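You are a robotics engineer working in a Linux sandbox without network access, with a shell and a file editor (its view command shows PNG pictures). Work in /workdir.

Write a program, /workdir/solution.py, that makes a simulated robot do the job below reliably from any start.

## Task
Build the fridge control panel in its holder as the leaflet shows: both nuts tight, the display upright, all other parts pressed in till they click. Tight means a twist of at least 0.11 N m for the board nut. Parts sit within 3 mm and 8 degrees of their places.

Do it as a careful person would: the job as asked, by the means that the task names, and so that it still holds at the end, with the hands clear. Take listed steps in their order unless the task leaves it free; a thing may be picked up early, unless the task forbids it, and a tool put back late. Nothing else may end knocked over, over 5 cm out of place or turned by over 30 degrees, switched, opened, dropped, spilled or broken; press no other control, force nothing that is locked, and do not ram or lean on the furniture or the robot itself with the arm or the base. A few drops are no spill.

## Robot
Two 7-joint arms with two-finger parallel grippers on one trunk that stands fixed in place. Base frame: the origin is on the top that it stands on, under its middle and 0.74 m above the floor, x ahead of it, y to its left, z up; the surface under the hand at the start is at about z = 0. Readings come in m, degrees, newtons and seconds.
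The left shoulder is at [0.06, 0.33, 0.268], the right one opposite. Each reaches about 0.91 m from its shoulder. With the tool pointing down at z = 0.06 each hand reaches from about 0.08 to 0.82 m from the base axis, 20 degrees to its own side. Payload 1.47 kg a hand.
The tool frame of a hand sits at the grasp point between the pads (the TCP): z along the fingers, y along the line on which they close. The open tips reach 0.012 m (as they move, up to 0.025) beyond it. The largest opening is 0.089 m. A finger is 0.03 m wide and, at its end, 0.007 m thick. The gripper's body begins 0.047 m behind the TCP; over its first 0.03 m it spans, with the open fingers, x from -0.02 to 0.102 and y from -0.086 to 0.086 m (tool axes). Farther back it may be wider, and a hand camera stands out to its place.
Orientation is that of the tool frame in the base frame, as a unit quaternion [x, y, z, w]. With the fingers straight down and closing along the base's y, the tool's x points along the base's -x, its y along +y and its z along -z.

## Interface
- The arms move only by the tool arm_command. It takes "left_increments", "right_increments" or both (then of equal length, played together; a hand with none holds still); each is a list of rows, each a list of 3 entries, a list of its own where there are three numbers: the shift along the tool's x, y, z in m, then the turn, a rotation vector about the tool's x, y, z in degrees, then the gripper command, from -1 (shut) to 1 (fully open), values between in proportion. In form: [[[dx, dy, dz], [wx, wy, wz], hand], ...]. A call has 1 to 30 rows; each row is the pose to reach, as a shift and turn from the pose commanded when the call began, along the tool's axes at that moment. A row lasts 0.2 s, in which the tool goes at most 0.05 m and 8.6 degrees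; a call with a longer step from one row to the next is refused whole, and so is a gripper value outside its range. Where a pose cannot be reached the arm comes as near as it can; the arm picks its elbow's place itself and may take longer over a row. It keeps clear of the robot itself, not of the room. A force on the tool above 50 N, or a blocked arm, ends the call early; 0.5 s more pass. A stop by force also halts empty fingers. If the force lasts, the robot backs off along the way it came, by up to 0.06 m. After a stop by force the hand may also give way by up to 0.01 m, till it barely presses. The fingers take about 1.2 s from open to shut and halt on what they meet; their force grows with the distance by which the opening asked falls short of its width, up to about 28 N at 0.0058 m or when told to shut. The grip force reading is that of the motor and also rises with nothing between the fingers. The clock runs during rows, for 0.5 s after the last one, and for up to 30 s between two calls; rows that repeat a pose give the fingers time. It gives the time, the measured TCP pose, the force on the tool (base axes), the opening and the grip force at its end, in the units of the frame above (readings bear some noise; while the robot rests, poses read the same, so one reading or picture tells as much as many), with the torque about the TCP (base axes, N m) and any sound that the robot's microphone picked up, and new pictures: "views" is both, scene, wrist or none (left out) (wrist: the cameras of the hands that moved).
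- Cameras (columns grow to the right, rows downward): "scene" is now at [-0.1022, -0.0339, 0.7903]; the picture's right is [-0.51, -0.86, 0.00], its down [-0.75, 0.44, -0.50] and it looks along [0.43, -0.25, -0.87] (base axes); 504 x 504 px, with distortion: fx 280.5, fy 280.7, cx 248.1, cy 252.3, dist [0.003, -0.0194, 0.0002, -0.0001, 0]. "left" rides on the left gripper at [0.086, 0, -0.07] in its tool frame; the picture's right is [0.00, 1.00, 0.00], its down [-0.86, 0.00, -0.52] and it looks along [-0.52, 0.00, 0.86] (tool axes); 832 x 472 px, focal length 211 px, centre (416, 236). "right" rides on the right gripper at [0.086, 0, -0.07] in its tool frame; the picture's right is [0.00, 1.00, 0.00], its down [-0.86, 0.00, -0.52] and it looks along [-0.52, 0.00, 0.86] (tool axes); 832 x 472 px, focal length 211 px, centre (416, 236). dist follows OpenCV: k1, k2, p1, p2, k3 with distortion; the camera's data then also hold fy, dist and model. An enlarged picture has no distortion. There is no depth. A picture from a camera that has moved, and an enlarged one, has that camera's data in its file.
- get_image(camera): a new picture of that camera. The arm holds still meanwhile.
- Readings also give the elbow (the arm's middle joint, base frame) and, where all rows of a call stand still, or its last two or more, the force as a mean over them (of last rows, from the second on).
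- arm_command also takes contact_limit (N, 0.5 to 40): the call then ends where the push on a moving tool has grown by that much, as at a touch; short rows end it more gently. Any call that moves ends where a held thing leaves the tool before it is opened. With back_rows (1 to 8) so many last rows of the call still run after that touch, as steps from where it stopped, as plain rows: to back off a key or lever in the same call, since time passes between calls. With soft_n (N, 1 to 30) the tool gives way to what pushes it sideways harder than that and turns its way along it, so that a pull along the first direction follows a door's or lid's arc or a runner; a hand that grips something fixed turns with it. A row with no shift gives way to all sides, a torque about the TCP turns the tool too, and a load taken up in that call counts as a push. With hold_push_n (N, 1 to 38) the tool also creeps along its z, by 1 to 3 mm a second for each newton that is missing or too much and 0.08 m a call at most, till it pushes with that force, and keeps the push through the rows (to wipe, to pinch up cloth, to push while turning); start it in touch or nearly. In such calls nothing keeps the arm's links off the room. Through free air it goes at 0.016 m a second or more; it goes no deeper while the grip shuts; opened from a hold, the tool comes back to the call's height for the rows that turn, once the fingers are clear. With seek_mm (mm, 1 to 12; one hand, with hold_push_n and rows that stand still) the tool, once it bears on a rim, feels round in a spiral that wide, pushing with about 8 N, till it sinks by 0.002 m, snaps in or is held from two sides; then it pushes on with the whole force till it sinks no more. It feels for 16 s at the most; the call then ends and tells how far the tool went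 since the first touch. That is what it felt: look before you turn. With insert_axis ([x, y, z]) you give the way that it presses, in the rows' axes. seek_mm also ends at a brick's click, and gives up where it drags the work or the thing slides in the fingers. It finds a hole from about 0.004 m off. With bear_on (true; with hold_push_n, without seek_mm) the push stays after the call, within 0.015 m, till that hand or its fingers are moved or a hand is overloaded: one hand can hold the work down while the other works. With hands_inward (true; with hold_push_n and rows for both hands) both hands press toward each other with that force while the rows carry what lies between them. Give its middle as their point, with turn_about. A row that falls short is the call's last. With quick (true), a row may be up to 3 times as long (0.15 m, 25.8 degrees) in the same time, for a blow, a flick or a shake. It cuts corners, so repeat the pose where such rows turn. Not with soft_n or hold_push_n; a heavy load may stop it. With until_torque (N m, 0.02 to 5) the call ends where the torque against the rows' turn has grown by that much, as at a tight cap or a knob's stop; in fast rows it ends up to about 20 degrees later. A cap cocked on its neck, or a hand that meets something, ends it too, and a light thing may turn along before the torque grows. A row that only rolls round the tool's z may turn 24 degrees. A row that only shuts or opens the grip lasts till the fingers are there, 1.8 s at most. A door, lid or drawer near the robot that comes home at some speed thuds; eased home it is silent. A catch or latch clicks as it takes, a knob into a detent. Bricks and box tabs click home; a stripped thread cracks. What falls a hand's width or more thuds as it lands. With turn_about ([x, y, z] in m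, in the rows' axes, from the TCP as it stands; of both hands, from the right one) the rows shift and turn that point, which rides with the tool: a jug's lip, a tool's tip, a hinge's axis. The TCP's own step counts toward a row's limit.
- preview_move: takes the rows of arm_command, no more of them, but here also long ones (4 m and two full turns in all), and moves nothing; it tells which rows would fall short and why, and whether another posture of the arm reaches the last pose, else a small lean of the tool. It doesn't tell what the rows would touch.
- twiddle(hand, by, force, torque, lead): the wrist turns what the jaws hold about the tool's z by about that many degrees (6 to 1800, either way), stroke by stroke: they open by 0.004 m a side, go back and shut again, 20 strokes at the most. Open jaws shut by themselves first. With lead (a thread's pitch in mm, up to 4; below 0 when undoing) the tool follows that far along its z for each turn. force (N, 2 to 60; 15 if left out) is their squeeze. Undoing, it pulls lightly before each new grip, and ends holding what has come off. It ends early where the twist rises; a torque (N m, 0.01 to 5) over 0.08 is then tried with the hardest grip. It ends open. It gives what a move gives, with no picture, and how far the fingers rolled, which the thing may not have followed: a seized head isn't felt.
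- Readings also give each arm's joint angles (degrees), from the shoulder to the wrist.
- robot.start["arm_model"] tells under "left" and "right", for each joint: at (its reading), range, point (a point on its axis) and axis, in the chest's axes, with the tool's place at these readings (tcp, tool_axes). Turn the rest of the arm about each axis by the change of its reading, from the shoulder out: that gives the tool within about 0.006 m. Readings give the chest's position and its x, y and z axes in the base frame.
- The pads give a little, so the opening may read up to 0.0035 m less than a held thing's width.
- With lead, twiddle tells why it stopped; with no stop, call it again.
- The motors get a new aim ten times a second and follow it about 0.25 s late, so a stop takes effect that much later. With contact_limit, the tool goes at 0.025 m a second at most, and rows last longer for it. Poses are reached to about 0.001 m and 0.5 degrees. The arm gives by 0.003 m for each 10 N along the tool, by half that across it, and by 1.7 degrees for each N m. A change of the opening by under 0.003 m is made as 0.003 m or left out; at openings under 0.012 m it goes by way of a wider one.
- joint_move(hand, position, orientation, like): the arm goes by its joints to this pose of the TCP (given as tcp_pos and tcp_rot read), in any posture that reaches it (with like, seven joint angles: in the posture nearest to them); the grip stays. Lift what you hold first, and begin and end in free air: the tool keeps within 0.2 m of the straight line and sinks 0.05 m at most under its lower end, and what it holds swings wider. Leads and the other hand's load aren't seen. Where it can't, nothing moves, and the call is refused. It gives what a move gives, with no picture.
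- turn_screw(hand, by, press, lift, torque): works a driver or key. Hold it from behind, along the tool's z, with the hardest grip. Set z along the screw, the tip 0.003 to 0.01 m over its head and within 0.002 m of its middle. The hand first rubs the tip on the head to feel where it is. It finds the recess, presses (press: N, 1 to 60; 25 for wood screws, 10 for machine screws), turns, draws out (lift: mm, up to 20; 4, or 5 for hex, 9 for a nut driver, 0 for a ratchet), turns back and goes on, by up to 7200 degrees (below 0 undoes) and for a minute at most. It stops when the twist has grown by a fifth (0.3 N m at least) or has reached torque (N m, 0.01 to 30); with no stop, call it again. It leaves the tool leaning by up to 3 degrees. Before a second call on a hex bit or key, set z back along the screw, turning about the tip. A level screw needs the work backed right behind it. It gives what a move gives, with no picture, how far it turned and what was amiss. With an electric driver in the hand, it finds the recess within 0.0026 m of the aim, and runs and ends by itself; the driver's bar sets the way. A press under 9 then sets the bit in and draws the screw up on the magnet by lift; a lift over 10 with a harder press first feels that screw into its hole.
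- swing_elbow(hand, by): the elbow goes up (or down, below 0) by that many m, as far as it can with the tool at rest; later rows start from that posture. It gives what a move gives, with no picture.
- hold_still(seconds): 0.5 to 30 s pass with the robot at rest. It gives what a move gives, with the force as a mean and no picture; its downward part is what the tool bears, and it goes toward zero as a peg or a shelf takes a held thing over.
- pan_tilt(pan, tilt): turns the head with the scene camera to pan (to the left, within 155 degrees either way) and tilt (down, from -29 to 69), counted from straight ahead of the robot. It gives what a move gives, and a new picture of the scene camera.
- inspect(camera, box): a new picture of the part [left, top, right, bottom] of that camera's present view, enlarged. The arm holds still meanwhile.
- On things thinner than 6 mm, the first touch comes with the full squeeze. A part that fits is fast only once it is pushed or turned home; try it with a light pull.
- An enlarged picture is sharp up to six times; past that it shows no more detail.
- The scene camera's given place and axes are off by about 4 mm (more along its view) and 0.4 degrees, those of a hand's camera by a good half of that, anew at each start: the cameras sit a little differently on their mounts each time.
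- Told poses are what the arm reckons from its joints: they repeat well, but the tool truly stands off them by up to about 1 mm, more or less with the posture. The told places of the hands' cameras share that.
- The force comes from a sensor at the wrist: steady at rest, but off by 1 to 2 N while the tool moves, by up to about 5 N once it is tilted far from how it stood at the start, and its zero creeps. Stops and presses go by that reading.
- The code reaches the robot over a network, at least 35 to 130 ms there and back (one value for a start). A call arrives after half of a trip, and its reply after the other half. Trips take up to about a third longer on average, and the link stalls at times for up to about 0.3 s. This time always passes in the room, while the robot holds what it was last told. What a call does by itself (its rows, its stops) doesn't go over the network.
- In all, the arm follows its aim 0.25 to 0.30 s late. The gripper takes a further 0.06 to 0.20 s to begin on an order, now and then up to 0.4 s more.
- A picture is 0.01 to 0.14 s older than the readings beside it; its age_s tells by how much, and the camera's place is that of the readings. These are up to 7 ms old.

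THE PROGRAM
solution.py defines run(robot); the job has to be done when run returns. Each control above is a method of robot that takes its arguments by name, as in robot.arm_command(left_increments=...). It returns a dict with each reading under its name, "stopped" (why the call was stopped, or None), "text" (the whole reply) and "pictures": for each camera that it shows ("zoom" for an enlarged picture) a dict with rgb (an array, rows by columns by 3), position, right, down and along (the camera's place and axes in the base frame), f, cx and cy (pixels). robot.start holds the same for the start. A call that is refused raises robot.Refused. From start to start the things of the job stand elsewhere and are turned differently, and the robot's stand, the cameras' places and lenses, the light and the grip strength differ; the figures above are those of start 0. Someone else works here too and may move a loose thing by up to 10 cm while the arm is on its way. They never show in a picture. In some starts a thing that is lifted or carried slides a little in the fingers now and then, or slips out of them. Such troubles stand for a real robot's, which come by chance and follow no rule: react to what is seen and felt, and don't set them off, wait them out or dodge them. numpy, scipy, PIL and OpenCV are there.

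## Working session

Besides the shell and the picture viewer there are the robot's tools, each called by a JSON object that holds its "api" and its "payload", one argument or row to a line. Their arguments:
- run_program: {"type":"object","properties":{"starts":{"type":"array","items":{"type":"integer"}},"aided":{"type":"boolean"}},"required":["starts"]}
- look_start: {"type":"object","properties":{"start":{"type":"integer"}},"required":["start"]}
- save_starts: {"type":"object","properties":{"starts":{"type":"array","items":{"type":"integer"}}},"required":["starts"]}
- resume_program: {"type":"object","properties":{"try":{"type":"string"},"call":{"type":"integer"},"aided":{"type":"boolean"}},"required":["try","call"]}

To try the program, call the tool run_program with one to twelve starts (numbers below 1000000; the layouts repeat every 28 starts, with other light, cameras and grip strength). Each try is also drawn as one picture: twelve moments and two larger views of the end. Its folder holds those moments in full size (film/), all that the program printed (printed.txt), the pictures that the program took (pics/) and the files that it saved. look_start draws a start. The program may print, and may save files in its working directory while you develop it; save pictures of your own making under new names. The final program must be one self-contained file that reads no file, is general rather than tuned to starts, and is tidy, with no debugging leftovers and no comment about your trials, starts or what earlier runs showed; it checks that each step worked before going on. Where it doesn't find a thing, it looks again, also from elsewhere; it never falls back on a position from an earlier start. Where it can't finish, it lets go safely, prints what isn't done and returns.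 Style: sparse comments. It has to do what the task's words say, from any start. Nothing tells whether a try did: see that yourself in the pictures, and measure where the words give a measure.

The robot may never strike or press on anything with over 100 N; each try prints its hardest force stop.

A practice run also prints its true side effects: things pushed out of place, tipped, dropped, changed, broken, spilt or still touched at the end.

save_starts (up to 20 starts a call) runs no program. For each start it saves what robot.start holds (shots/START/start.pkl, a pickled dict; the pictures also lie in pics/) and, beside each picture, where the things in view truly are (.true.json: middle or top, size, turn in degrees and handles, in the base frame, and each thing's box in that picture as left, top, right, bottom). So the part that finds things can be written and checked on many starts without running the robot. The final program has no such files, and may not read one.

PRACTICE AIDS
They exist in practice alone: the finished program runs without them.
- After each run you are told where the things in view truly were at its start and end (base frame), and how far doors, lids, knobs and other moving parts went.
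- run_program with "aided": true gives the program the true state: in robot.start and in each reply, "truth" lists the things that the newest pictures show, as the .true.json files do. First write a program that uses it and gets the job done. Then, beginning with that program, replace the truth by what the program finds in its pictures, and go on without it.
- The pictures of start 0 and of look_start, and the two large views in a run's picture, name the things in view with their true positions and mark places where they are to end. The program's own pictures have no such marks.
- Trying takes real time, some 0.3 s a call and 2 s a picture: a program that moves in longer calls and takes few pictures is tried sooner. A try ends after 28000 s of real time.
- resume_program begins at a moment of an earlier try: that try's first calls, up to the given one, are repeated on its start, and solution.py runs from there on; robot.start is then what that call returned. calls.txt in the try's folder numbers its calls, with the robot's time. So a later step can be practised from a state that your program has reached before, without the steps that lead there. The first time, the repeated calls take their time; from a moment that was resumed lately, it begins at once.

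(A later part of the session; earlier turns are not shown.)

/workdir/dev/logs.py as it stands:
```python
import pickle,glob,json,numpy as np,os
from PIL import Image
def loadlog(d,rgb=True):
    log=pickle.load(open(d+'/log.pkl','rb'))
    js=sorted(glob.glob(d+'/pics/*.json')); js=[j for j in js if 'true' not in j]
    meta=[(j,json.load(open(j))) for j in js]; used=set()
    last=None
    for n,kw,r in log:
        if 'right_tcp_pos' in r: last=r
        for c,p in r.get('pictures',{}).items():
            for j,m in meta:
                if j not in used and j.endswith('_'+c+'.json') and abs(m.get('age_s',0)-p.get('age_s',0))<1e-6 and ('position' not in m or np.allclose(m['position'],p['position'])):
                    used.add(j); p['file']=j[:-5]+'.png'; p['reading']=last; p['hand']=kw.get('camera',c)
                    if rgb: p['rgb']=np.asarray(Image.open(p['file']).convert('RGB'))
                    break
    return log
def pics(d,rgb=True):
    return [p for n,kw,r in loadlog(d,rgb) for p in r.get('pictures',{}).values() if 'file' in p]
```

```bash
cd /workdir && sed -n 575,660p runs/044_start343/calls.txt | cut -c1-200; cat runs/044_start343/pics/641_zoom.json; cat dev/rp.py; cat dev/sheet.py; cat src/00_head.py
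```

```text
575 960.0 s arm_command
576 962.2 s joint_move
577 962.4 s inspect
578 963.4 s joint_move
579 963.6 s inspect
580 971.6 s arm_command
581 973.5 s joint_move
582 973.6 s inspect
583 975.9 s joint_move
584 976.0 s inspect
585 977.2 s joint_move
586 977.3 s inspect
587 981.4 s joint_move
588 981.5 s inspect
589 982.7 s joint_move
590 982.8 s inspect
591 991.7 s arm_command
592 992.9 s joint_move
593 994.3 s joint_move
594 994.4 s inspect
595 996.5 s arm_command
596 997.8 s joint_move
597 999.8 s joint_move
598 999.9 s inspect
599 1003.2 s arm_command
600 1005.2 s joint_move
601 1006.4 s joint_move
602 1006.5 s inspect
603 1010.3 s arm_command
604 1012.3 s joint_move
605 1013.5 s joint_move
606 1013.6 s inspect
607 1016.0 s inspect
608 1017.8 s joint_move
609 1018.0 s inspect
610 1027.1 s joint_move
611 1027.3 s inspect
612 1028.3 s joint_move
613 1028.5 s inspect
614 1038.4 s arm_command
615 1039.6 s joint_move
616 1040.7 s joint_move
617 1040.8 s inspect
618 1042.4 s joint_move
619 1042.5 s inspect
620 1043.6 s joint_move
621 1043.7 s inspect
622 1051.3 s joint_move
623 1051.4 s inspect
624 1052.5 s joint_move
625 1052.6 s inspect
626 1061.7 s arm_command
627 1064.5 s joint_move
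628 1067.3 s joint_move
629 1070.1 s joint_move
630 1070.3 s inspect
631 1072.4 s arm_command
632 1073.8 s joint_move
633 1073.9 s inspect
634 1076.3 s arm_command
635 1079.2 s joint_move
636 1082.0 s joint_move
637 1084.9 s joint_move
638 1085.0 s inspect
639 1087.9 s arm_command
640 1089.3 s joint_move
641 1089.4 s inspect
642 1099.4 s joint_move
643 1100.8 s joint_move
644 1100.9 s inspect
645 1102.8 s joint_move
646 1102.9 s inspect
647 1117.6 s joint_move
648 1117.8 s inspect
649 1118.8 s joint_move
650 1118.9 s inspect
651 1127.1 s arm_command
652 1129.5 s joint_move
653 1129.6 s inspect
654 1141.6 s joint_move
655 1141.8 s inspect
656 1142.8 s joint_move
657 1143.0 s inspect
658 1160.5 s arm_command
659 1163.5 s joint_move
660 1166.4 s joint_move
{"position": [0.2636, -0.0945, 0.1651], "right": [1.0, 0.0011, -0.0012], "down": [0.0016, -0.8538, 0.5206], "along": [-0.0005, -0.5206, -0.8538], "f": 1260.0, "cx": 419.0, "cy": 179.2, "age_s": 0.041}# replay helper: B,L=replay('019_start2') runs prepare() on the logged replies; view(B,L,k) gives the view of call k
from common import *
class Fake:
    class Refused(Exception): pass
    def __init__(s,L): s.L=L; s.start=L[0][2]; s.k=0
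    def __getattr__(s,n):
        def g(**kw):
            if n=='inspect':
                s.k+=1
                while s.L[s.k][0]!='inspect': s.k+=1
                last=[r for _,_,r in s.L[:s.k] if 'right_tcp_pos' in r][-1]
                return {**last,**s.L[s.k][2]}
            j=s.k+1
            while s.L[j][0]!='inspect': j+=1
            return {**[r for _,_,r in s.L[:j] if 'right_tcp_pos' in r][-1],'stopped':None}
        return g
def replay(d):
    f=f'/tmp/rp_{d}.pkl'; L=loadlog('/workdir/runs/'+d)
    for c,p in L[0][2]['pictures'].items():
        if 'rgb' not in p: p['rgb']=np.asarray(Image.open(glob.glob(f'/workdir/runs/{d}/pics/*_{c}.png')[0]).convert('RGB')) if glob.glob(f'/workdir/runs/{d}/pics/*_{c}.png') else np.zeros((472,832,3),np.uint8)
    B=Builder(Fake(L)); B.go=lambda *a:None
    B.prepare()
    return B,L
def view(B,L,k):
    while L[k][0]!='inspect': k-=1
    B.link.readings.update([r for _,_,r in L[:k] if 'right_tcp_pos' in r][-1])
    return getattr(B,L[k][1]['camera']).view(L[k][2]['pictures']['zoom'])
def truth(L,k,name):
    return [t for t in [r for _,_,r in L[:k+1] if r.get('truth')][-1]['truth'] if t['name']==name]
# sheet.py run cols scale from to : contact sheet of the program's pictures
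from common import *
fs=sorted(glob.glob(f"runs/{sys.argv[1]}/pics/*.png"),key=lambda f:int(os.path.basename(f).split("_")[0]))[int(sys.argv[4]):int(sys.argv[5]) or None]
ims=[]
for f in fs:
    im=bright(np.asarray(Image.open(f).convert('RGB').resize((832,472)))).copy(); cv2.putText(im,os.path.basename(f)[:4],(5,60),0,2,(255,255,0),4); ims.append(im)
tile(ims,int(sys.argv[2]),'/tmp/s.png',float(sys.argv[3]))
"""Builds the fridge control panel: board, nuts, fuse, buzzer, relay, display, cover, key caps."""
import contextlib
import copy
import itertools
from dataclasses import dataclass, replace

import cv2
import numpy as np
from scipy.optimize import minimize
from scipy.sparse.csgraph import dijkstra
from scipy.spatial.transform import Rotation

MM = 0.001
EX, EY, EZ = np.eye(3)


class Trouble(Exception):
    """A step did not work; it may be tried again."""


class Refusal(Trouble):
    """The robot did not take a call."""


class NoWay(Trouble):
    """An arm cannot get to a place."""


class Misfit(Trouble):
    """A part does not go home."""


class Stuck(Trouble):
    """A part cannot be lifted, for it is fast in the panel."""


class GiveUp(Exception):
    """The job cannot be finished."""


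# ---------------------------------------------------------------- geometry

def turn(vector):
    return Rotation.from_rotvec(vector).as_matrix()


def turn_vector(matrix):
    return Rotation.from_matrix(matrix).as_rotvec()


def unit(vector):
    return vector / np.linalg.norm(vector, axis=-1, keepdims=True)


def wrap(angle, period=2 * np.pi):
    return (angle + period / 2) % period - period / 2


class Pose:
    def __init__(self, p=(0, 0, 0), R=None):
        self.p = np.array(p, float)
        self.R = np.eye(3) if R is None else np.array(R, float)

    @staticmethod
    def flat(x, y, z, yaw):
        return Pose((x, y, z), turn(EZ * yaw))

    def __matmul__(self, other):
        return Pose(self.p + self.R @ other.p, self.R @ other.R)

    def __call__(self, points):
        return np.asarray(points) @ self.R.T + self.p

    def inv(self):
        return Pose(-self.R.T @ self.p, self.R.T)

    def shifted(self, by):
        return Pose(self.p + by, self.R)

    def nudged(self, step):
        return Pose(self.p + step[:3], turn(step[3:6]) @ self.R)

    def step_to(self, other):
        return np.r_[other.p - self.p, turn_vector(other.R @ self.R.T)]

    @property
    def yaw(self):
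        return np.arctan2(self.R[1, 0], self.R[0, 0])

    @property
    def tilt(self):
        return np.arccos(np.clip(self.R[2, 2], -1, 1))
```

```bash
cd /workdir && cat src/10_fit.py && cat src/30_arm.py
```

```text
# ---------------------------------------------------------------- edge models and their fit to pictures

BRIGHT = np.array([1, 1, 1]) / 3
RED = np.array([1, -0.5, -0.5])
GREEN = np.array([-0.5, 1, -0.5])
BLUE = np.array([-0.7, -0.3, 1])
YELLOW = np.array([0.5, 0.5, -1])
ORANGE = np.array([1, 0, -1])
ANY = np.zeros(3)


def rectangle(x, y, length, width):
    return np.array([x, y]) + np.array([[-1, -1], [1, -1], [1, 1], [-1, 1]]) * [length / 2, width / 2]


def circle(x, y, diameter, corners=36):
    angle = np.arange(corners) * 2 * np.pi / corners
    return np.array([x, y]) + np.c_[np.cos(angle), np.sin(angle)] * diameter / 2


def side_normals(polygon):
    return np.cross(unit(np.c_[np.roll(polygon, -1, 0) - polygon, np.zeros(len(polygon))]), EZ)


class Shape:
    """Edges and hiding solids of a thing, given in mm.

    Each edge point has a tangent, a direction that points into the thing, the colour that grows
    in that direction, and the normals of the two faces that meet there.
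    """

    def __init__(self, spacing=2.0):
        self.spacing = spacing
        self.rows = []
        self.solids = []

    def line(self, a, b, inward, colour=ANY, faces=(EZ, EZ), outline=False, tag=0):
        a, b = np.asarray(a, float), np.asarray(b, float)
        count = max(1, int(round(np.linalg.norm(b - a) / self.spacing)))
        for share in (np.arange(count) + 0.5) / count:
            self.rows.append(np.r_[(a + share * (b - a)) * MM, unit(b - a), inward, colour, *faces, outline, tag])
        return self

    def patch(self, polygon, z, colour=ANY, tag=0):
        """A flat mark; its corners run counter-clockwise."""
        for a, b in zip(polygon, np.roll(polygon, -1, 0)):
            self.line(np.r_[a, z], np.r_[b, z], np.cross(EZ, unit(np.r_[b - a, 0])), colour, tag=tag)
        return self

    def solid(self, polygon, low, high, bevel=0.0):
        out = side_normals(polygon)
        offsets = np.r_[(out[:, :2] * polygon).sum(1), high, -low] - bevel
        self.solids.append((np.vstack([out, EZ, -EZ]), offsets * MM))
        return self

    def prism(self, polygon, low, high, colour=ANY, foot=True, creases=False, bevel=0.0, tag=0):
        """A convex upright solid: its outline in its colour, and its inner edges if asked."""
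        out = side_normals(polygon)
        for a, b, side, before in zip(polygon, np.roll(polygon, -1, 0), out, np.roll(out, 1, 0)):
            corner = (side + before) * (1 - side @ before)
            edges = [(np.r_[a, high], np.r_[b, high], EZ, side + EZ), (np.r_[a, low], np.r_[a, high], before, corner),
                     (np.r_[a, low], np.r_[b, low], -EZ, side - EZ)]
            for start, end, face, outward in edges[:2 + foot]:
                self.line(start - bevel * outward, end - bevel * outward, -side - face, colour, (side, face),
                          not (creases and face is EZ), tag)
        return self.solid(polygon, low, high, bevel)

    def socket(self, inner, outer, low, high, tag=0):
        """A pale rim."""
        self.patch(outer, high, ANY, tag).patch(inner, high, -BRIGHT, tag)
        step = max(1, len(inner) // 8)
        for k in range(0, len(inner), step):
            self.solid(np.array([inner[k - step], outer[k - step], outer[k], inner[k]]), low, high)
        return self

    def add(self, other, pose=Pose()):
        for row in other.rows:
            vectors = row[:18].reshape(6, 3) @ pose.R.T
            self.rows.append(np.r_[vectors[0] + pose.p, *vectors[1:3], row[9:12], *vectors[4:], row[18:]])
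        for normals, offsets in other.solids:
            self.solids.append((normals @ pose.R.T, offsets + normals @ pose.R.T @ pose.p))
        return self

    def done(self):
        rows = np.array(self.rows)
        self.points, self.tangents, self.inward, self.colour, self.face_a, self.face_b = np.split(rows[:, :18], 6, 1)
        self.outline, self.tag = rows[:, 18] > 0, rows[:, 19].astype(int)
        return self

    def hides(self, eye, points, slack=0.6 * MM):
        hidden = np.zeros(len(points), bool)
        rays = points - eye
        end = 1 - slack / np.linalg.norm(rays, axis=1)
        for normals, offsets in self.solids:
            rate = rays @ normals.T
            rate[np.abs(rate) < 1e-12] = 1e-12
            at = (offsets - 0.15 * MM - normals @ eye) / rate
            enter = np.where(rate < 0, at, 0).max(1)
            leave = np.where(rate > 0, at, 1).min(1)
            hidden |= enter < np.minimum(leave, end)
        return hidden

    def seen_from(self, eye):
        """Indices of the edge points in sight, and their colours."""
        rays = eye - self.points
        a, b = (rays * self.face_a).sum(1) > 0, (rays * self.face_b).sum(1) > 0
        index = np.flatnonzero((a != b) | (a & b & ~self.outline))
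        index = index[~self.hides(eye, self.points[index])]
        crease = (a & b & (self.face_a != self.face_b).any(1))[index]
        return index, np.where(crease[:, None], 0, self.colour[index])


class Balls:
    """Balls that hide what lies behind them."""

    def __init__(self, balls):
        self.balls = balls

    def hides(self, eye, points):
        length = np.linalg.norm(points - eye, axis=1)
        rays, hidden = (points - eye) / length[:, None], np.zeros(len(points), bool)
        for centre, radius in zip(self.balls[:, :3] - eye, self.balls[:, 3]):
            along = rays @ centre
            hidden |= (centre @ centre - along ** 2 < radius ** 2) & (along > 0) & (along < length)
        return hidden


def camera_pose(picture):
    axes = np.c_[picture['right'], picture['down'], picture['along']]
    return Pose(picture['position'], Rotation.from_matrix(axes).as_matrix())


class View:
    """A picture with the corrected pose of its camera, and the shapes that hide parts of it."""

    def __init__(self, picture, mount=np.zeros(6), tint=np.ones(3), tool=None, screens=()):
        self.told = camera_pose(picture)
        self.camera = self.mounted(mount)
        self.f = picture['f']
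        self.centre = np.array([picture['cx'], picture['cy']]) - 0.5
        self.tool, self.screens = tool, list(screens)
        self.rgb = picture['rgb']
        self.size = np.array(self.rgb.shape[1::-1])
        self.image = cv2.GaussianBlur((self.rgb / tint).astype(np.float32), (0, 0), 0.8)

    def mounted(self, mount):
        return self.told @ Pose().nudged(mount[:6])

    def behind(self, screens):
        view = copy.copy(self)
        view.screens = self.screens + list(screens)
        return view

    def project(self, points, camera=None):
        camera = camera or self.camera
        local = (np.asarray(points) - camera.p) @ camera.R
        return self.centre + self.f * local[..., :2] / np.maximum(local[..., 2:], 1e-4)

    def shows(self, points, border=3):
        points = np.asarray(points)
        pixels = self.project(points)
        seen = ((pixels > border) & (pixels < self.size - border)).all(-1)
        for shape, pose in self.screens:
            back = pose.inv()
            seen[seen] = ~shape.hides(back(self.camera.p), back(points[seen]))
        return seen

    def sample(self, pixels):
        flat = np.asarray(pixels, np.float32).reshape(len(pixels), -1, 2)
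        values = cv2.remap(self.image, flat, None, cv2.INTER_LINEAR, borderMode=cv2.BORDER_REPLICATE)
        return values.reshape(*np.shape(pixels)[:-1], 3)


def grey_tint(pixels):
    """The colour cast, from pixels of which most are grey."""
    shares = (pixels + 1) / (pixels + 1).mean(1, keepdims=True)
    tint = np.median(shares, 0)
    for width in (0.1, 0.05, 0.03):
        weight = np.exp(-((shares - tint) ** 2).sum(1) / width ** 2) + 1e-12
        tint = weight @ shares / weight.sum()
    return tint


class Sighting:
    """The edge points of one shape in one view, and the picture's contrast across each of them."""

    def __init__(self, view, shape, place, x, reach):
        self.view, self.place = view, place
        pose, camera = place(x, view)
        index, colour = shape.seen_from(pose.inv()(camera.p))
        keep = view.shows(pose(shape.points[index]))
        self.index, colour = index[keep], colour[keep]
        self.points, self.tag = shape.points[self.index], shape.tag[self.index]
        self.origin = self.pixels(x)
        along, inward = (view.project(pose(self.points + 0.2 * MM * way[self.index]), camera) - self.origin
                         for way in (shape.tangents, shape.inward))
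        along = unit(along + 1e-9)
        self.normal = along[:, ::-1] * [1, -1]
        self.normal *= np.where((self.normal * inward).sum(1) < 0, -1, 1)[:, None]
        self.pixel = np.maximum((pose(self.points) - camera.p) @ camera.R[:, 2], 0.02) / view.f
        self.steps = int(np.clip(reach / self.pixel.min(), 2, 90)) + 3 if len(self.index) else 3
        self.contrast = np.zeros((len(self.index), 2 * self.steps - 1))
        if len(self.index):
            self.contrast = self.profile(along, colour, shape.spacing * MM)

    def profile(self, along, colour, spacing):
        across = np.arange(-self.steps, self.steps + 1)[:, None, None] * self.normal[:, None, None]
        width = np.clip(0.4 * spacing / self.pixel, 0.7, 4)[:, None] * np.linspace(-1, 1, 5)
        spots = self.origin[:, None, None] + across + (width[..., None] * along[:, None])[:, None]
        values = self.view.sample(spots).mean(2)
        level = cv2.blur(values.mean(2), (9, 1))[:, 1:-1] + 25
        slope = (values[:, 2:] - values[:, :-2]) / level[..., None]
        signed = (slope * colour[:, None]).sum(2)
        return np.where(colour.any(1)[:, None], np.maximum(signed, 0), np.sqrt((slope ** 2).mean(2)))

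    def pixels(self, x):
        pose, camera = self.place(x, self.view)
        return self.view.project(pose(self.points), camera)

    def offsets(self, x):
        return ((self.pixels(x) - self.origin) * self.normal).sum(1)

    def slopes(self, x):
        here = self.offsets(x)
        return np.array([self.offsets(x + step) - here for step in np.eye(len(x)) * 1e-5]).T / 1e-5

    def support(self, offsets, blur):
        votes = self.contrast / (self.contrast + 0.06)
        votes = cv2.GaussianBlur(votes.astype(np.float32), (0, 1), blur, sigmaY=1e-3)
        column = np.clip(np.rint(offsets).astype(int) + self.steps - 1, 0, votes.shape[1] - 1)
        return votes[np.arange(len(votes)), column].sum(-1)

    def peaks(self, reach):
        """Offset of the nearest clear edge from each point, and a weight for it."""
        at = np.arange(self.contrast.shape[1]) - self.steps + 1
        c = self.contrast
        top = np.pad((c[:, 1:-1] >= c[:, :-2]) & (c[:, 1:-1] > c[:, 2:]), ((0, 0), (1, 1)))
        width = np.maximum(reach / self.pixel, 1.5)[:, None]
        best = np.clip((top * c * np.exp(-(at / width) ** 2)).argmax(1), 1, len(at) - 2)
        rows = np.arange(len(c))
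        left, middle, right = c[rows, best - 1], c[rows, best], c[rows, best + 1]
        shift = np.clip(0.5 * (left - right) / np.minimum(left - 2 * middle + right, -1e-6), -0.5, 0.5)
        return at[best] + shift, top[rows, best] * middle ** 2 / (middle ** 2 + 0.04 ** 2)


@dataclass
class Fit:
    x: np.ndarray
    score: float
    count: int
    sightings: list
    hits: list

    def share(self, tag):
        """How well the edges with a tag fit; middling if they are out of sight."""
        hits = np.concatenate([hit[s.tag == tag] for s, hit in zip(self.sightings, self.hits)] + [[]])
        return hits.mean() if len(hits) else 0.6


def fit_edges(items, x, spread, search=None, reach=(1.2 * MM, 0.7 * MM, 0.5 * MM)):
    """Fits parameters x so that shapes lie on the edges of pictures.

    items: (view, shape, place), where place(x, view) gives the poses of shape and camera.
    spread: how far each parameter may be off. search: (span, step) of each, for a first grid search.
    """
    prior = np.array(x, float)
    x = prior.copy()

    def sight(far):
        return [s for s in (Sighting(*item, x, far) for item in items) if len(s.index)]

    if search is not None:
        axes = [np.linspace(-span, span, 2 * int(round(span / step)) + 1) for span, step in search]
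        grid = np.array(list(itertools.product(*axes)))
        votes = np.zeros(len(grid))
        for probe, item in ((Sighting(*item, x, 0), item) for item in items):
            if len(probe.index):
                slopes = probe.slopes(x)
                far = (np.abs(slopes) @ [span for span, _ in search] * probe.pixel).max()
                blur = max(0.35 * np.median(np.abs(slopes) @ [step * (span > 0) for span, step in search]), 0.6)
                sighting = Sighting(*item, x, far)
                for part in np.array_split(np.arange(len(grid)), len(grid) // 1500 + 1):
                    votes[part] += sighting.support(grid[part] @ slopes.T, blur)
        x = x + grid[np.argmax(votes * (1 - 0.02 * ((grid / spread) ** 2).mean(1)))]
    sightings, hits = [], []
    for far in reach:
        sightings = sight(far)
        if not sightings:
            return Fit(x, 0.0, 0, [], [])
        found, strength = (np.concatenate(v) for v in zip(*(s.peaks(far) for s in sightings)))
        pixel = np.concatenate([s.pixel for s in sightings])
        noise = np.maximum(0.3 * far / pixel, 0.6)
        slopes = np.vstack([s.slopes(x) for s in sightings])
        step = np.zeros(len(x))
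        for _ in range(6):
            miss = found - slopes @ step
            weight = 0.3 * strength / (noise ** 2 + miss ** 2) * noise ** 2 / (noise ** 2 + 0.25 * miss ** 2)
            normal = slopes.T @ (weight[:, None] * slopes) + np.diag(1 / np.square(spread))
            step = np.linalg.solve(normal, slopes.T @ (weight * found) + (prior - x) / np.square(spread))
        x = x + step
        hit = strength * (np.abs(found - slopes @ step) < np.maximum(0.45 * MM / pixel, 1.2))
        hits = np.split(hit, np.cumsum([len(s.index) for s in sightings])[:-1])
    return Fit(x, float(hit.mean()), len(hit), sightings, hits)


FLAT = (0, 1, 5)
LEVEL = (0, 1, 2, 5)
FREE = (0, 1, 2, 3, 4, 5)
LONG_REACH = np.array([2, 1.2, 0.7, 0.5]) * MM


def fit_pose(views, shape, pose, free=FLAT, spread=(0.01, 0.01, 0.2), search=None, frame=None, **more):
    """Fits a pose, which moves along and about the free axes of a frame (if none, the base's axes through the pose)."""
    frame = frame or Pose(pose.p)
    local = frame.inv() @ pose

    def posed(x):
        step = np.zeros(6)
        step[list(free)] = x
        return frame @ Pose().nudged(step) @ local

    items = [(view, shape, lambda x, view: (posed(x), view.camera)) for view in views]
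    fit = fit_edges(items, np.zeros(len(free)), np.array(spread), search, **more)
    return posed(fit.x), fit


# ---------------------------------------------------------------- driving an arm

FULL_OPENING = 0.0887
GIVE = 0.3 * MM  # for each newton along the tool; half of it across
MOUNT_SPREAD = np.array([3, 3, 6, 5, 5, 5]) * MM


def straight(start, end, step=0.04, angle=0.12):
    """Evenly spaced poses after start, up to end."""
    change = start.step_to(end)
    count = int(max(np.linalg.norm(change[:3]) / step, np.linalg.norm(change[3:]) / angle)) + 1
    return [start.nudged(change * k / count) for k in range(1, count + 1)]


class Link:
    """The robot and its newest readings."""

    def __init__(self, robot):
        self.robot, self.readings, self.sounds = robot, dict(robot.start), []

    def call(self, name, **arguments):
        try:
            reply = getattr(self.robot, name)(**arguments)
        except self.robot.Refused as refusal:
            raise Refusal(f'{name} was refused: {refusal}') from None
        self.readings.update(reply)
        if reply.get('heard'):
            self.sounds.append(str(reply['heard']))
        return reply


class Arm:
    def __init__(self, link, side):
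        self.link, self.side = link, side
        self.chain = Chain(link.robot.start, side)
        self.grip = self.opening
        self.first = link.robot.start['pictures'][side]
        self.eye = self.tool.inv() @ camera_pose(self.first)
        self.mount, self.tint = np.zeros(6), np.ones(3)

    def reading(self, name):
        return np.array(self.link.readings[f'{self.side}_{name}'])

    @property
    def tool(self):
        return Pose(self.reading('tcp_pos'), Rotation.from_quat(self.reading('tcp_rot')).as_matrix())

    @property
    def joints(self):
        return np.radians(self.reading('joint angles'))

    @property
    def force(self):
        return self.reading('contact_force')

    @property
    def opening(self):
        return float(self.reading('opening'))

    def view(self, picture):
        tool = camera_pose(picture) @ self.eye.inv()
        screens = [(hand_screen(self.opening), tool), (Balls(self.chain.balls(self.joints[None])[0]), Pose())]
        return View(picture, self.mount, self.tint, tool, screens + [block.screen() for block in STAND])

    def enlarge(self, low, high):
        """A new picture that holds a box of the whole view."""
        size = np.array(self.first['rgb'].shape[1::-1])
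        low, high = np.clip([low, high], 0, size)
        half = size / 2 * max(((high - low) / size).max(), 1 / 6)
        middle = np.clip((low + high) / 2, half, size - half)
        box = np.rint(np.r_[middle - half, middle + half]).astype(int).tolist()
        return self.view(self.link.call('inspect', camera=self.side, box=box)['pictures']['zoom'])

    def look(self, points):
        pixels = View(self.first).project(points, self.tool @ self.eye @ Pose().nudged(self.mount))
        return self.enlarge(pixels.min(0), pixels.max(0))

    def calibrate(self):
        """Finds how the camera sits on its mount from the sight of the fingers; tells whether it did."""
        sights, corners = [], [(x, y, z) for x, z in ((-0.016, 0.03), (0.016, -0.015)) for y in (-0.06, 0.06)]
        for opening in (0.02, 0.05, FULL_OPENING):
            self.set_grip(opening)
            view = self.look(self.tool(corners))
            view.screens = []
            sights.append((view, finger_shape(self.opening), lambda x, view: (view.tool, view.mounted(x))))
        search = [(5 * MM, MM), (5 * MM, MM), (12 * MM, 2 * MM)] + [(0, 1)] * 3
        fit = fit_edges(sights, np.zeros(6), MOUNT_SPREAD, search, np.array([1.2, 0.8, 0.5, 0.4, 0.3]) * MM)
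        if fit.score > 0.4:
            self.mount = fit.x
        return fit.score > 0.4

    def balls(self):
        hand = hand_balls(self.opening)
        return np.vstack([self.chain.balls(self.joints[None])[0], np.c_[self.tool(hand[:, :3]), hand[:, 3]]])

    def command(self, rows, **options):
        """rows: a shift, a turn in degrees and an opening, in the tool's axes."""
        rows = [[np.array(shift, float).tolist(), np.array(degrees, float).tolist(),
                 float(np.clip(2 * opening / FULL_OPENING - 1, -1, 1))] for shift, degrees, opening in rows]
        return self.link.call('arm_command', **{f'{self.side}_increments': rows}, **options)

    def play(self, poses, **options):
        """Runs through tool poses, which count from the measured pose."""
        steps = [self.tool.inv() @ pose for pose in poses]
        return self.command([(step.p, np.degrees(turn_vector(step.R)), self.grip) for step in steps], **options)

    def move(self, pose, step=0.02, **options):
        distance = np.linalg.norm(pose.p - self.tool.p)
        return self.play(straight(self.tool, pose, max(step, distance / 29)), **options)

    def settle(self, pose):
        """Goes to a pose as closely as the motors' steps allow."""
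        for _ in range(4):
            if self.move(pose, contact_limit=12)['stopped']:
                raise Trouble(f'the {self.side} hand has met something')
            miss = np.abs(self.tool.step_to(pose))
            if miss[:2].max() < 0.6 * MM and miss[2] < MM and miss[3:].max() < 0.0055:
                return
        if miss[:3].max() > 2 * MM:
            raise Trouble(f'the {self.side} hand does not get to its place')

    def shift(self, by, step=0.02, **options):
        return self.move(self.tool.shifted(by), step, **options)

    def sink(self, depth, step=0.002, limit=4):
        """Goes down by depth or till it touches twice at one height; returns how far it stopped short."""
        goal, before = self.tool.p[2] - depth, np.inf
        for _ in range(5):
            stopped = self.shift(EZ * (goal - self.tool.p[2]), step, contact_limit=limit)['stopped']
            if not stopped or before - self.tool.p[2] < MM or self.tool.p[2] - goal < MM:
                break
            before = self.tool.p[2]
        return self.tool.p[2] - goal

        self.grip = opening
        self.play([self.tool] * 3)

    def swing(self, posture):
        """Goes to a posture by the joints."""
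        position, rotation = (v[0] for v in self.chain.tcp(posture[None]))
        reply = self.link.call('joint_move', hand=self.side, position=position.tolist(),
                               orientation=Rotation.from_matrix(rotation).as_quat().tolist(),
                               like=np.degrees(posture).tolist())
        if reply['stopped']:
            raise Trouble(f'the {self.side} arm was stopped on its way')
```

```bash
cd /workdir && cat dev/common.py && cat dev/show.py | head -40 && cat dev/e31.py && cat dev/spy.py && ls dev | tr '\n' ' '
```

```text
import sys,glob,os,pickle,json
sys.path.insert(0,'/workdir/dev')
from logs import *
from PIL import Image
for _f in sorted(glob.glob('/workdir/src/*.py')): exec(compile(open(_f).read(),_f,'exec'),globals())
np.set_printoptions(precision=4,suppress=True,linewidth=200)
def bright(rgb): return (255*(rgb/255.)**0.7).astype(np.uint8)
def draw(fit,view,k=1,im=None):
    if im is None: im=cv2.resize(bright(view.rgb),None,fx=k,fy=k,interpolation=cv2.INTER_CUBIC)
    for s,h in zip(fit.sightings,fit.hits):
        if s.view is view:
            for p,ok in zip(s.pixels(fit.x),h):
                cv2.circle(im,tuple(np.rint(((p+0.5)*k-0.5)*16).astype(int).tolist()),12,(0,255,255) if ok>0.3 else (255,0,0),-1,cv2.LINE_AA,4)
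    return im
def tile(ims,cols,out,scale=1):
    w=max(i.shape[1] for i in ims); h=max(i.shape[0] for i in ims)
    S=np.zeros((h*((len(ims)+cols-1)//cols),w*cols,3),np.uint8)
    for k,i in enumerate(ims): S[k//cols*h:k//cols*h+i.shape[0],k%cols*w:k%cols*w+i.shape[1]]=i
    if scale!=1: S=cv2.resize(S,None,fx=scale,fy=scale,interpolation=cv2.INTER_AREA)
    Image.fromarray(S).save(out)
def ortho(view,pose,z,u0,u1,v0,v1,s=6,grid=10):
    U,V=np.meshgrid(np.arange(u0,u1,1/s),np.arange(v1,v0,-1/s))
    m=view.project(pose(np.stack([U,V,U*0+z],-1)*MM)).astype(np.float32)
    im=bright(cv2.remap(view.rgb,m,None,cv2.INTER_CUBIC))
    if grid:
        for k in range(int(np.ceil(u0/grid)),int(u1/grid)+1):
            x=int(round((k*grid-u0)*s)); cv2.putText(im,str(k*grid),(x+2,12),0,0.4,(255,255,0))
            for j in range(int(np.ceil(v0/grid)),int(v1/grid)+1):
                cv2.circle(im,(x,int(round((v1-j*grid)*s))),1,(255,0,255),-1)
    return im
def loadpic(f):
    j=json.load(open(f.replace('.png','.json'))); j={k:(np.array(v) if isinstance(v,list) else v) for k,v in j.items()}
    j['rgb']=np.asarray(Image.open(f).convert('RGB')); j['file']=f; return j
# show.py cols scale run:idx ...  (pictures by call index; run like 019_start6)
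from common import *
if os.path.exists('/tmp/s.png'): os.remove('/tmp/s.png')
ims=[]; L={}
for a in sys.argv[3:]:
    d,ii=a.split(':')
    if d not in L: L[d]=loadlog('runs/'+d,False)
    for i in ii.split(','):
        if i[0]=='f': im=np.asarray(Image.open(sorted(glob.glob(f'runs/{d}/film/*'))[int(i[1:])]).convert('RGB'))
        else:
            k=int(i)
            while not any('file' in p for p in L[d][k][2].get('pictures',{}).values()): k-=1
            im=bright(np.asarray(Image.open([p for p in L[d][k][2]['pictures'].values() if 'file' in p][-1]['file']).convert('RGB')))
        im=im.copy(); cv2.putText(im,f'{d[4:]}:{i}',(5,22),0,.7,(255,255,0),2); ims.append(im)
tile(ims,int(sys.argv[1]),'/tmp/s.png',float(sys.argv[2]))


import os
_S['calls'],_S['secs']=3000,6000
_N=int(os.getcwd().split('start')[-1]); _rng=np.random.default_rng(_N+1000); _plan={}; _bring=Handler.bring
def _let(s,d):
    arm,th=s.active,s.held; del _plan[th]; d=arm.tool.R.T@d; o=th.width+.008
    arm.command([(d*k,0*EZ,0 if k<2 else o) for k in (1,2,3)]); arm.set_grip(0); _say('DROPPED',th.kind.name)
    s.check_hold()
def _drop(s,targets,near):
    th=s.held; mode=_plan.get(th); seat=s.seats[th].pose
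    if mode==0: _let(s,unit((seat.p-th.pose.p)*[1,1,0])*.014+EZ*.004)
    r=_bring(s,targets,near)
    if mode==1 and np.allclose(r.p,seat.p):
        a=_rng.uniform(0,7); d=np.array([np.cos(a),np.sin(a),0]); s.active.shift(d*_rng.uniform(0,.035)); _let(s,-d*.008)
    return r
Handler.bring=_drop
_aim=Builder.aim
def _aim2(s,seat,pin):
    if pin is not None and _plan.get(s.held)==2: _let(s,-EZ*.0003)
    return _aim(s,seat,pin)
Builder.aim=_aim2
def _build(B):
    B.prepare()
    for th in B.seats:
        if th is not B.nuts[_N%2]: _plan[th]=_rng.choice([0,0,1,1,2])
        _say('PLAN',th.kind.name,_plan.get(th))
        try: B.install(th)
        except GiveUp as e:
            _say('GAVEUP',e); B.recover()
            if th is B.board: raise
Builder.build=_build


# ---- dev trace
import sys as _sys, time as _time
np.set_printoptions(precision=1,suppress=True,linewidth=200)
_TR=open('trace.txt','w'); _S={'b':None,'truth':[],'n':0,'t':0}
_NAMES={'holder':'panel back plate','board':'circuit board','cover':'panel cover','display':'number display','nut':'board nut','orange cap':'orange key cap','blue cap':'blue key cap','green cap':'green key cap'}
def _say(*a): print(f"{_S['n']:4d} t{_S['t']:.0f}",*a,file=_TR,flush=True)
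def _truth(kind,pose):
    ts=[t for t in _S['truth'] if t['name']==_NAMES.get(kind.name,kind.name)]
    if not ts: return ''
    c=pose((0,0,.013 if kind is BOARD else kind.height/2)); t=min(ts,key=lambda t:np.linalg.norm(c-t['centre']))
    ey=wrap(np.degrees(pose.yaw)-t['yaw'],360/kind.turns) if kind.turns and 'yaw' in t else 0
    return f" TRUE err{(c-t['centre'])*1e3} yaw{ey:.1f} tilt{t.get('tilt')} z{t.get('foot_top_z')}"
_call=Link.call
def _c(s,name,**k):
    _S['n']+=1
    if _S['n']>_S.get('calls',1400) or _S['t']>_S.get('secs',2600): raise SystemError('dev budget')
    try: r=_call(s,name,**k)
    except Refusal as e: _say('REFUSED',str(e)[:300]); raise
    _S['t']=r.get('time',_S['t'])
    if r.get('truth'): _S['truth']=r['truth']
    if r.get('stopped') and 'as was asked' not in r['stopped'] and 'torque grew' not in r['stopped']: _say('STOP',name,r['stopped'][:200])
    if r.get('heard'): _say('HEARD',r['heard'])
    for l in r.get('text','').split('\n'):
        if any(w in l for w in ('leant','fell short','falls short','out of reach','bumped','touched','slid','slip')): _say('TEXT',l[:200])
    return r
Link.call=_c
_fp=fit_pose
def fit_pose(views,shape,pose,*a,**k):
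    p,f=_fp(views,shape,pose,*a,**k); who=_sys._getframe(1).f_code.co_name
    if who in ('measure_plate','measure_base','aim'):
        kind=[q for q in (BOARD,COVER,FUSE,DISPLAY,RELAY,BUZZER,NUT,*CAPS) if q.shape is shape]; d=pose.step_to(p)
        _say('  fit',who,kind[0].name if kind else 'pin/plate',f's{f.score:.2f} n{f.count} d{d[:3]@Pose.flat(0,0,0,pose.yaw).R*1e3} r{np.degrees(d[3:]@Pose.flat(0,0,0,pose.yaw).R)}',_truth(kind[0],p) if kind else '')
    return p,f
def _wrap(cls,name,show):
    f=getattr(cls,name)
    def g(s,*a,**k):
        try: r=f(s,*a,**k)
        except Exception as e:
            if not getattr(e,'_said',0): e._said=1; _say('RAISE',name,type(e).__name__,e)
            raise
        if show: _say(name,show(s,r,*a))
        return r
    setattr(cls,name,g)
_bf=best_fit
def _form(k): return ('','/lying','/inverted')[FORMS[k.name].index(k)] if k.name in FORMS else ''
def best_fit(views,guesses,slack):
    kind,p,f=_bf(views,guesses,slack); who=_sys._getframe(1).f_code.co_name
    if who not in('find','find_near'): _say('  best',who,kind.name+_form(kind),f's{f.score:.2f} m{f.share(MARK):.2f} n{f.count} d{(p.p-guesses[0][1].p)*1e3} tilt{np.degrees(p.tilt):.1f}',_truth(kind,p))
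    return kind,p,f
_rf=refine
def refine(views,kind,pose,slack):
    p,f=_rf(views,kind,pose,slack)
    if _sys._getframe(1).f_code.co_name in('confirm','fell_home','centre_fuse'): _say('  refine',kind.name,f's{f.score:.2f} n{f.count} d{(p.p-pose.p)*1e3} tilt{np.degrees(p.tilt):.1f}',_truth(kind,p))
    return p,f
_wrap(Bench,'survey',lambda s,r:' '.join(f"{t.kind.name}{t.pose.p*1e3 if t.pose else None}" for t in s.things)+f' wall{s.wall:.3f} leaflet{s.leaflet.p*1e3}')
_wrap(Bench,'search',lambda s,r,t,*a:f'{t.kind.name}{_form(t.kind)} {t.pose.p*1e3}'+_truth(t.kind,t.pose))
_wrap(Handler,'take',lambda s,r,t,*a:f'== {t.kind.name} {s.active.side} g{t.grip.width:.0f}@{t.grip.along},{t.grip.heading},{t.grip.spare} o{s.active.opening*1e3:.1f} lean{180-np.degrees(s.active.tool.tilt):.0f} q{np.degrees(s.active.joints).round()}')
_wrap(Handler,'put_down',lambda s,r,*a:'')
_wrap(Handler,'recover',None)
_wrap(Builder,'touch',lambda s,r,*a:f'{r*1e3:.1f}')
_wrap(Builder,'push',lambda s,r,*a:f"{r} {a}")
_wrap(Builder,'screw',lambda s,r,*a:f"{r}")
_wrap(Builder,'fit',None)
_wrap(Builder,'measure_hold',lambda s,r,*a:f'{s.held.kind.name} s{s.hold_score:.2f} hold{s.hold.p*1e3}'+_truth(s.held.kind,r))
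_ex=Bench.examine; _EX=[]
def _examine(s,t,near,radius=.04):
    import pickle
    known=[(i,FORMS[o.kind.name].index(o.kind) if o.kind.name in FORMS else 0,o.pose and (o.pose.p,o.pose.R),o.fitted,o.strayed) for i,o in enumerate(s.things)]
    t0=_time.process_time(); r=_ex(s,t,near,radius); _EX.append((_S['n'],s.things.index(t),(near.p,near.R),radius,known)); pickle.dump(_EX,open('ex.pkl','wb'))
    _say('examine',radius,f'{_time.process_time()-t0:.0f}s',f'{t.kind.name}{_form(t.kind)} {t.pose.p*1e3}'+_truth(t.kind,t.pose) if r else 'NO'+_truth(t.kind,near)); return r
Bench.examine=_examine
def print(*a,file=None,flush=None,_p=print):
    _p(*a,file=file or (_TR if 'again' in str(a[0]) else None),flush=True)
_wrap(Builder,'fell_home',lambda s,r,t:r)
_wrap(Handler,'tip_over',lambda s,r,t:_form(t.kind))
_wrap(Builder,'build',None)
_wrap(Arm,'sink',lambda s,r,*a:f"{r*1e3:.1f} of {a[0]*1e3:.0f} F{s.reading('contact_force')}")
_st=Builder.stroke
def _stroke(s,end,pace,torque,*a):
    sweep=SWEEP; r=_st(s,end,pace,torque,*a); b=_S.get('turn',0); _S['turn']=b+sweep; m=s.active.reading('moment')[2]; z=''
    if _S['truth'] and (r or pace<5 or b//1000!=(b+sweep)//1000):
        s.active.look(s.active.tool(NUT.corners(.02))); z=min((t for t in _S['truth'] if t['name']=='board nut'),key=lambda t:np.linalg.norm(s.active.tool.p-t['centre']),default={}); z=(z.get('foot_top_z'),z.get('tilt'),z.get('yaw'))
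    if r or pace<5 or z: _say('stroke',pace,torque,r,'sum',_S['turn'],'Mz',m,z)
    return r
Builder.stroke=_stroke
_sc=Builder.screw
def _screw(s,*a): _S['turn']=0; return _sc(s,*a)
Builder.screw=_screw
armtest.py around.sh build.sh calls.py common.py cv1.py cw.py cw2.py cw3.py cw4.py cw5.py d1.py d2.py d3.py dims.py dr.py e1.py e10.py e11.py e2.py e22.py e23.py e24.py e3.py e30.py e31.py e32.py e33.py e34.py e35.py e36.py e4.py e5.py e6.py e7.py e8.py e9.py ed.py f1.py f2.py f3.py f4.py f5.py f6.py f7.py fu.py fu2.py fv.py fw.py fx.py fy.py fz.py h1.py h10.py h2.py h3.py h4.py h5.py h6.py h7.py h8.py h9.py hb1.py inside.py lay.py lib0.py lib1.py lib2.py logs.py logwrap.py m1.py m2.py m3.py m4.py m5.py m6.py m7.py m8.py model.pkl model_const.py mounts.pkl p1.py p2.py p3.py p4.py pall.sh pf.py pg.py q1.py rect.py resurvey.py resurvey0.py rp.py sc.py sc2.py sc3.py sheet.py show.py sl.py smoke.py spy.py st.py sv.py t1.py t2.py tr.sh truth.py w1.py 
```

```bash
cd /workdir && python - <<'E'
from PIL import Image
import numpy as np
fs=['586','588','591','596','615','635','637','641']
ims=[np.asarray(Image.open(f'runs/044_start343/pics/{f}_zoom.png').convert('RGB').resize((832,472))) for f in fs]
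ims=[np.clip((i/255.)**0.65*255,0,255).astype(np.uint8) for i in ims]
rows=[np.hstack(ims[i:i+2]) for i in range(0,8,2)]
Image.fromarray(np.vstack(rows)).save('/tmp/s.png')
E
```

```text
(no output)
```

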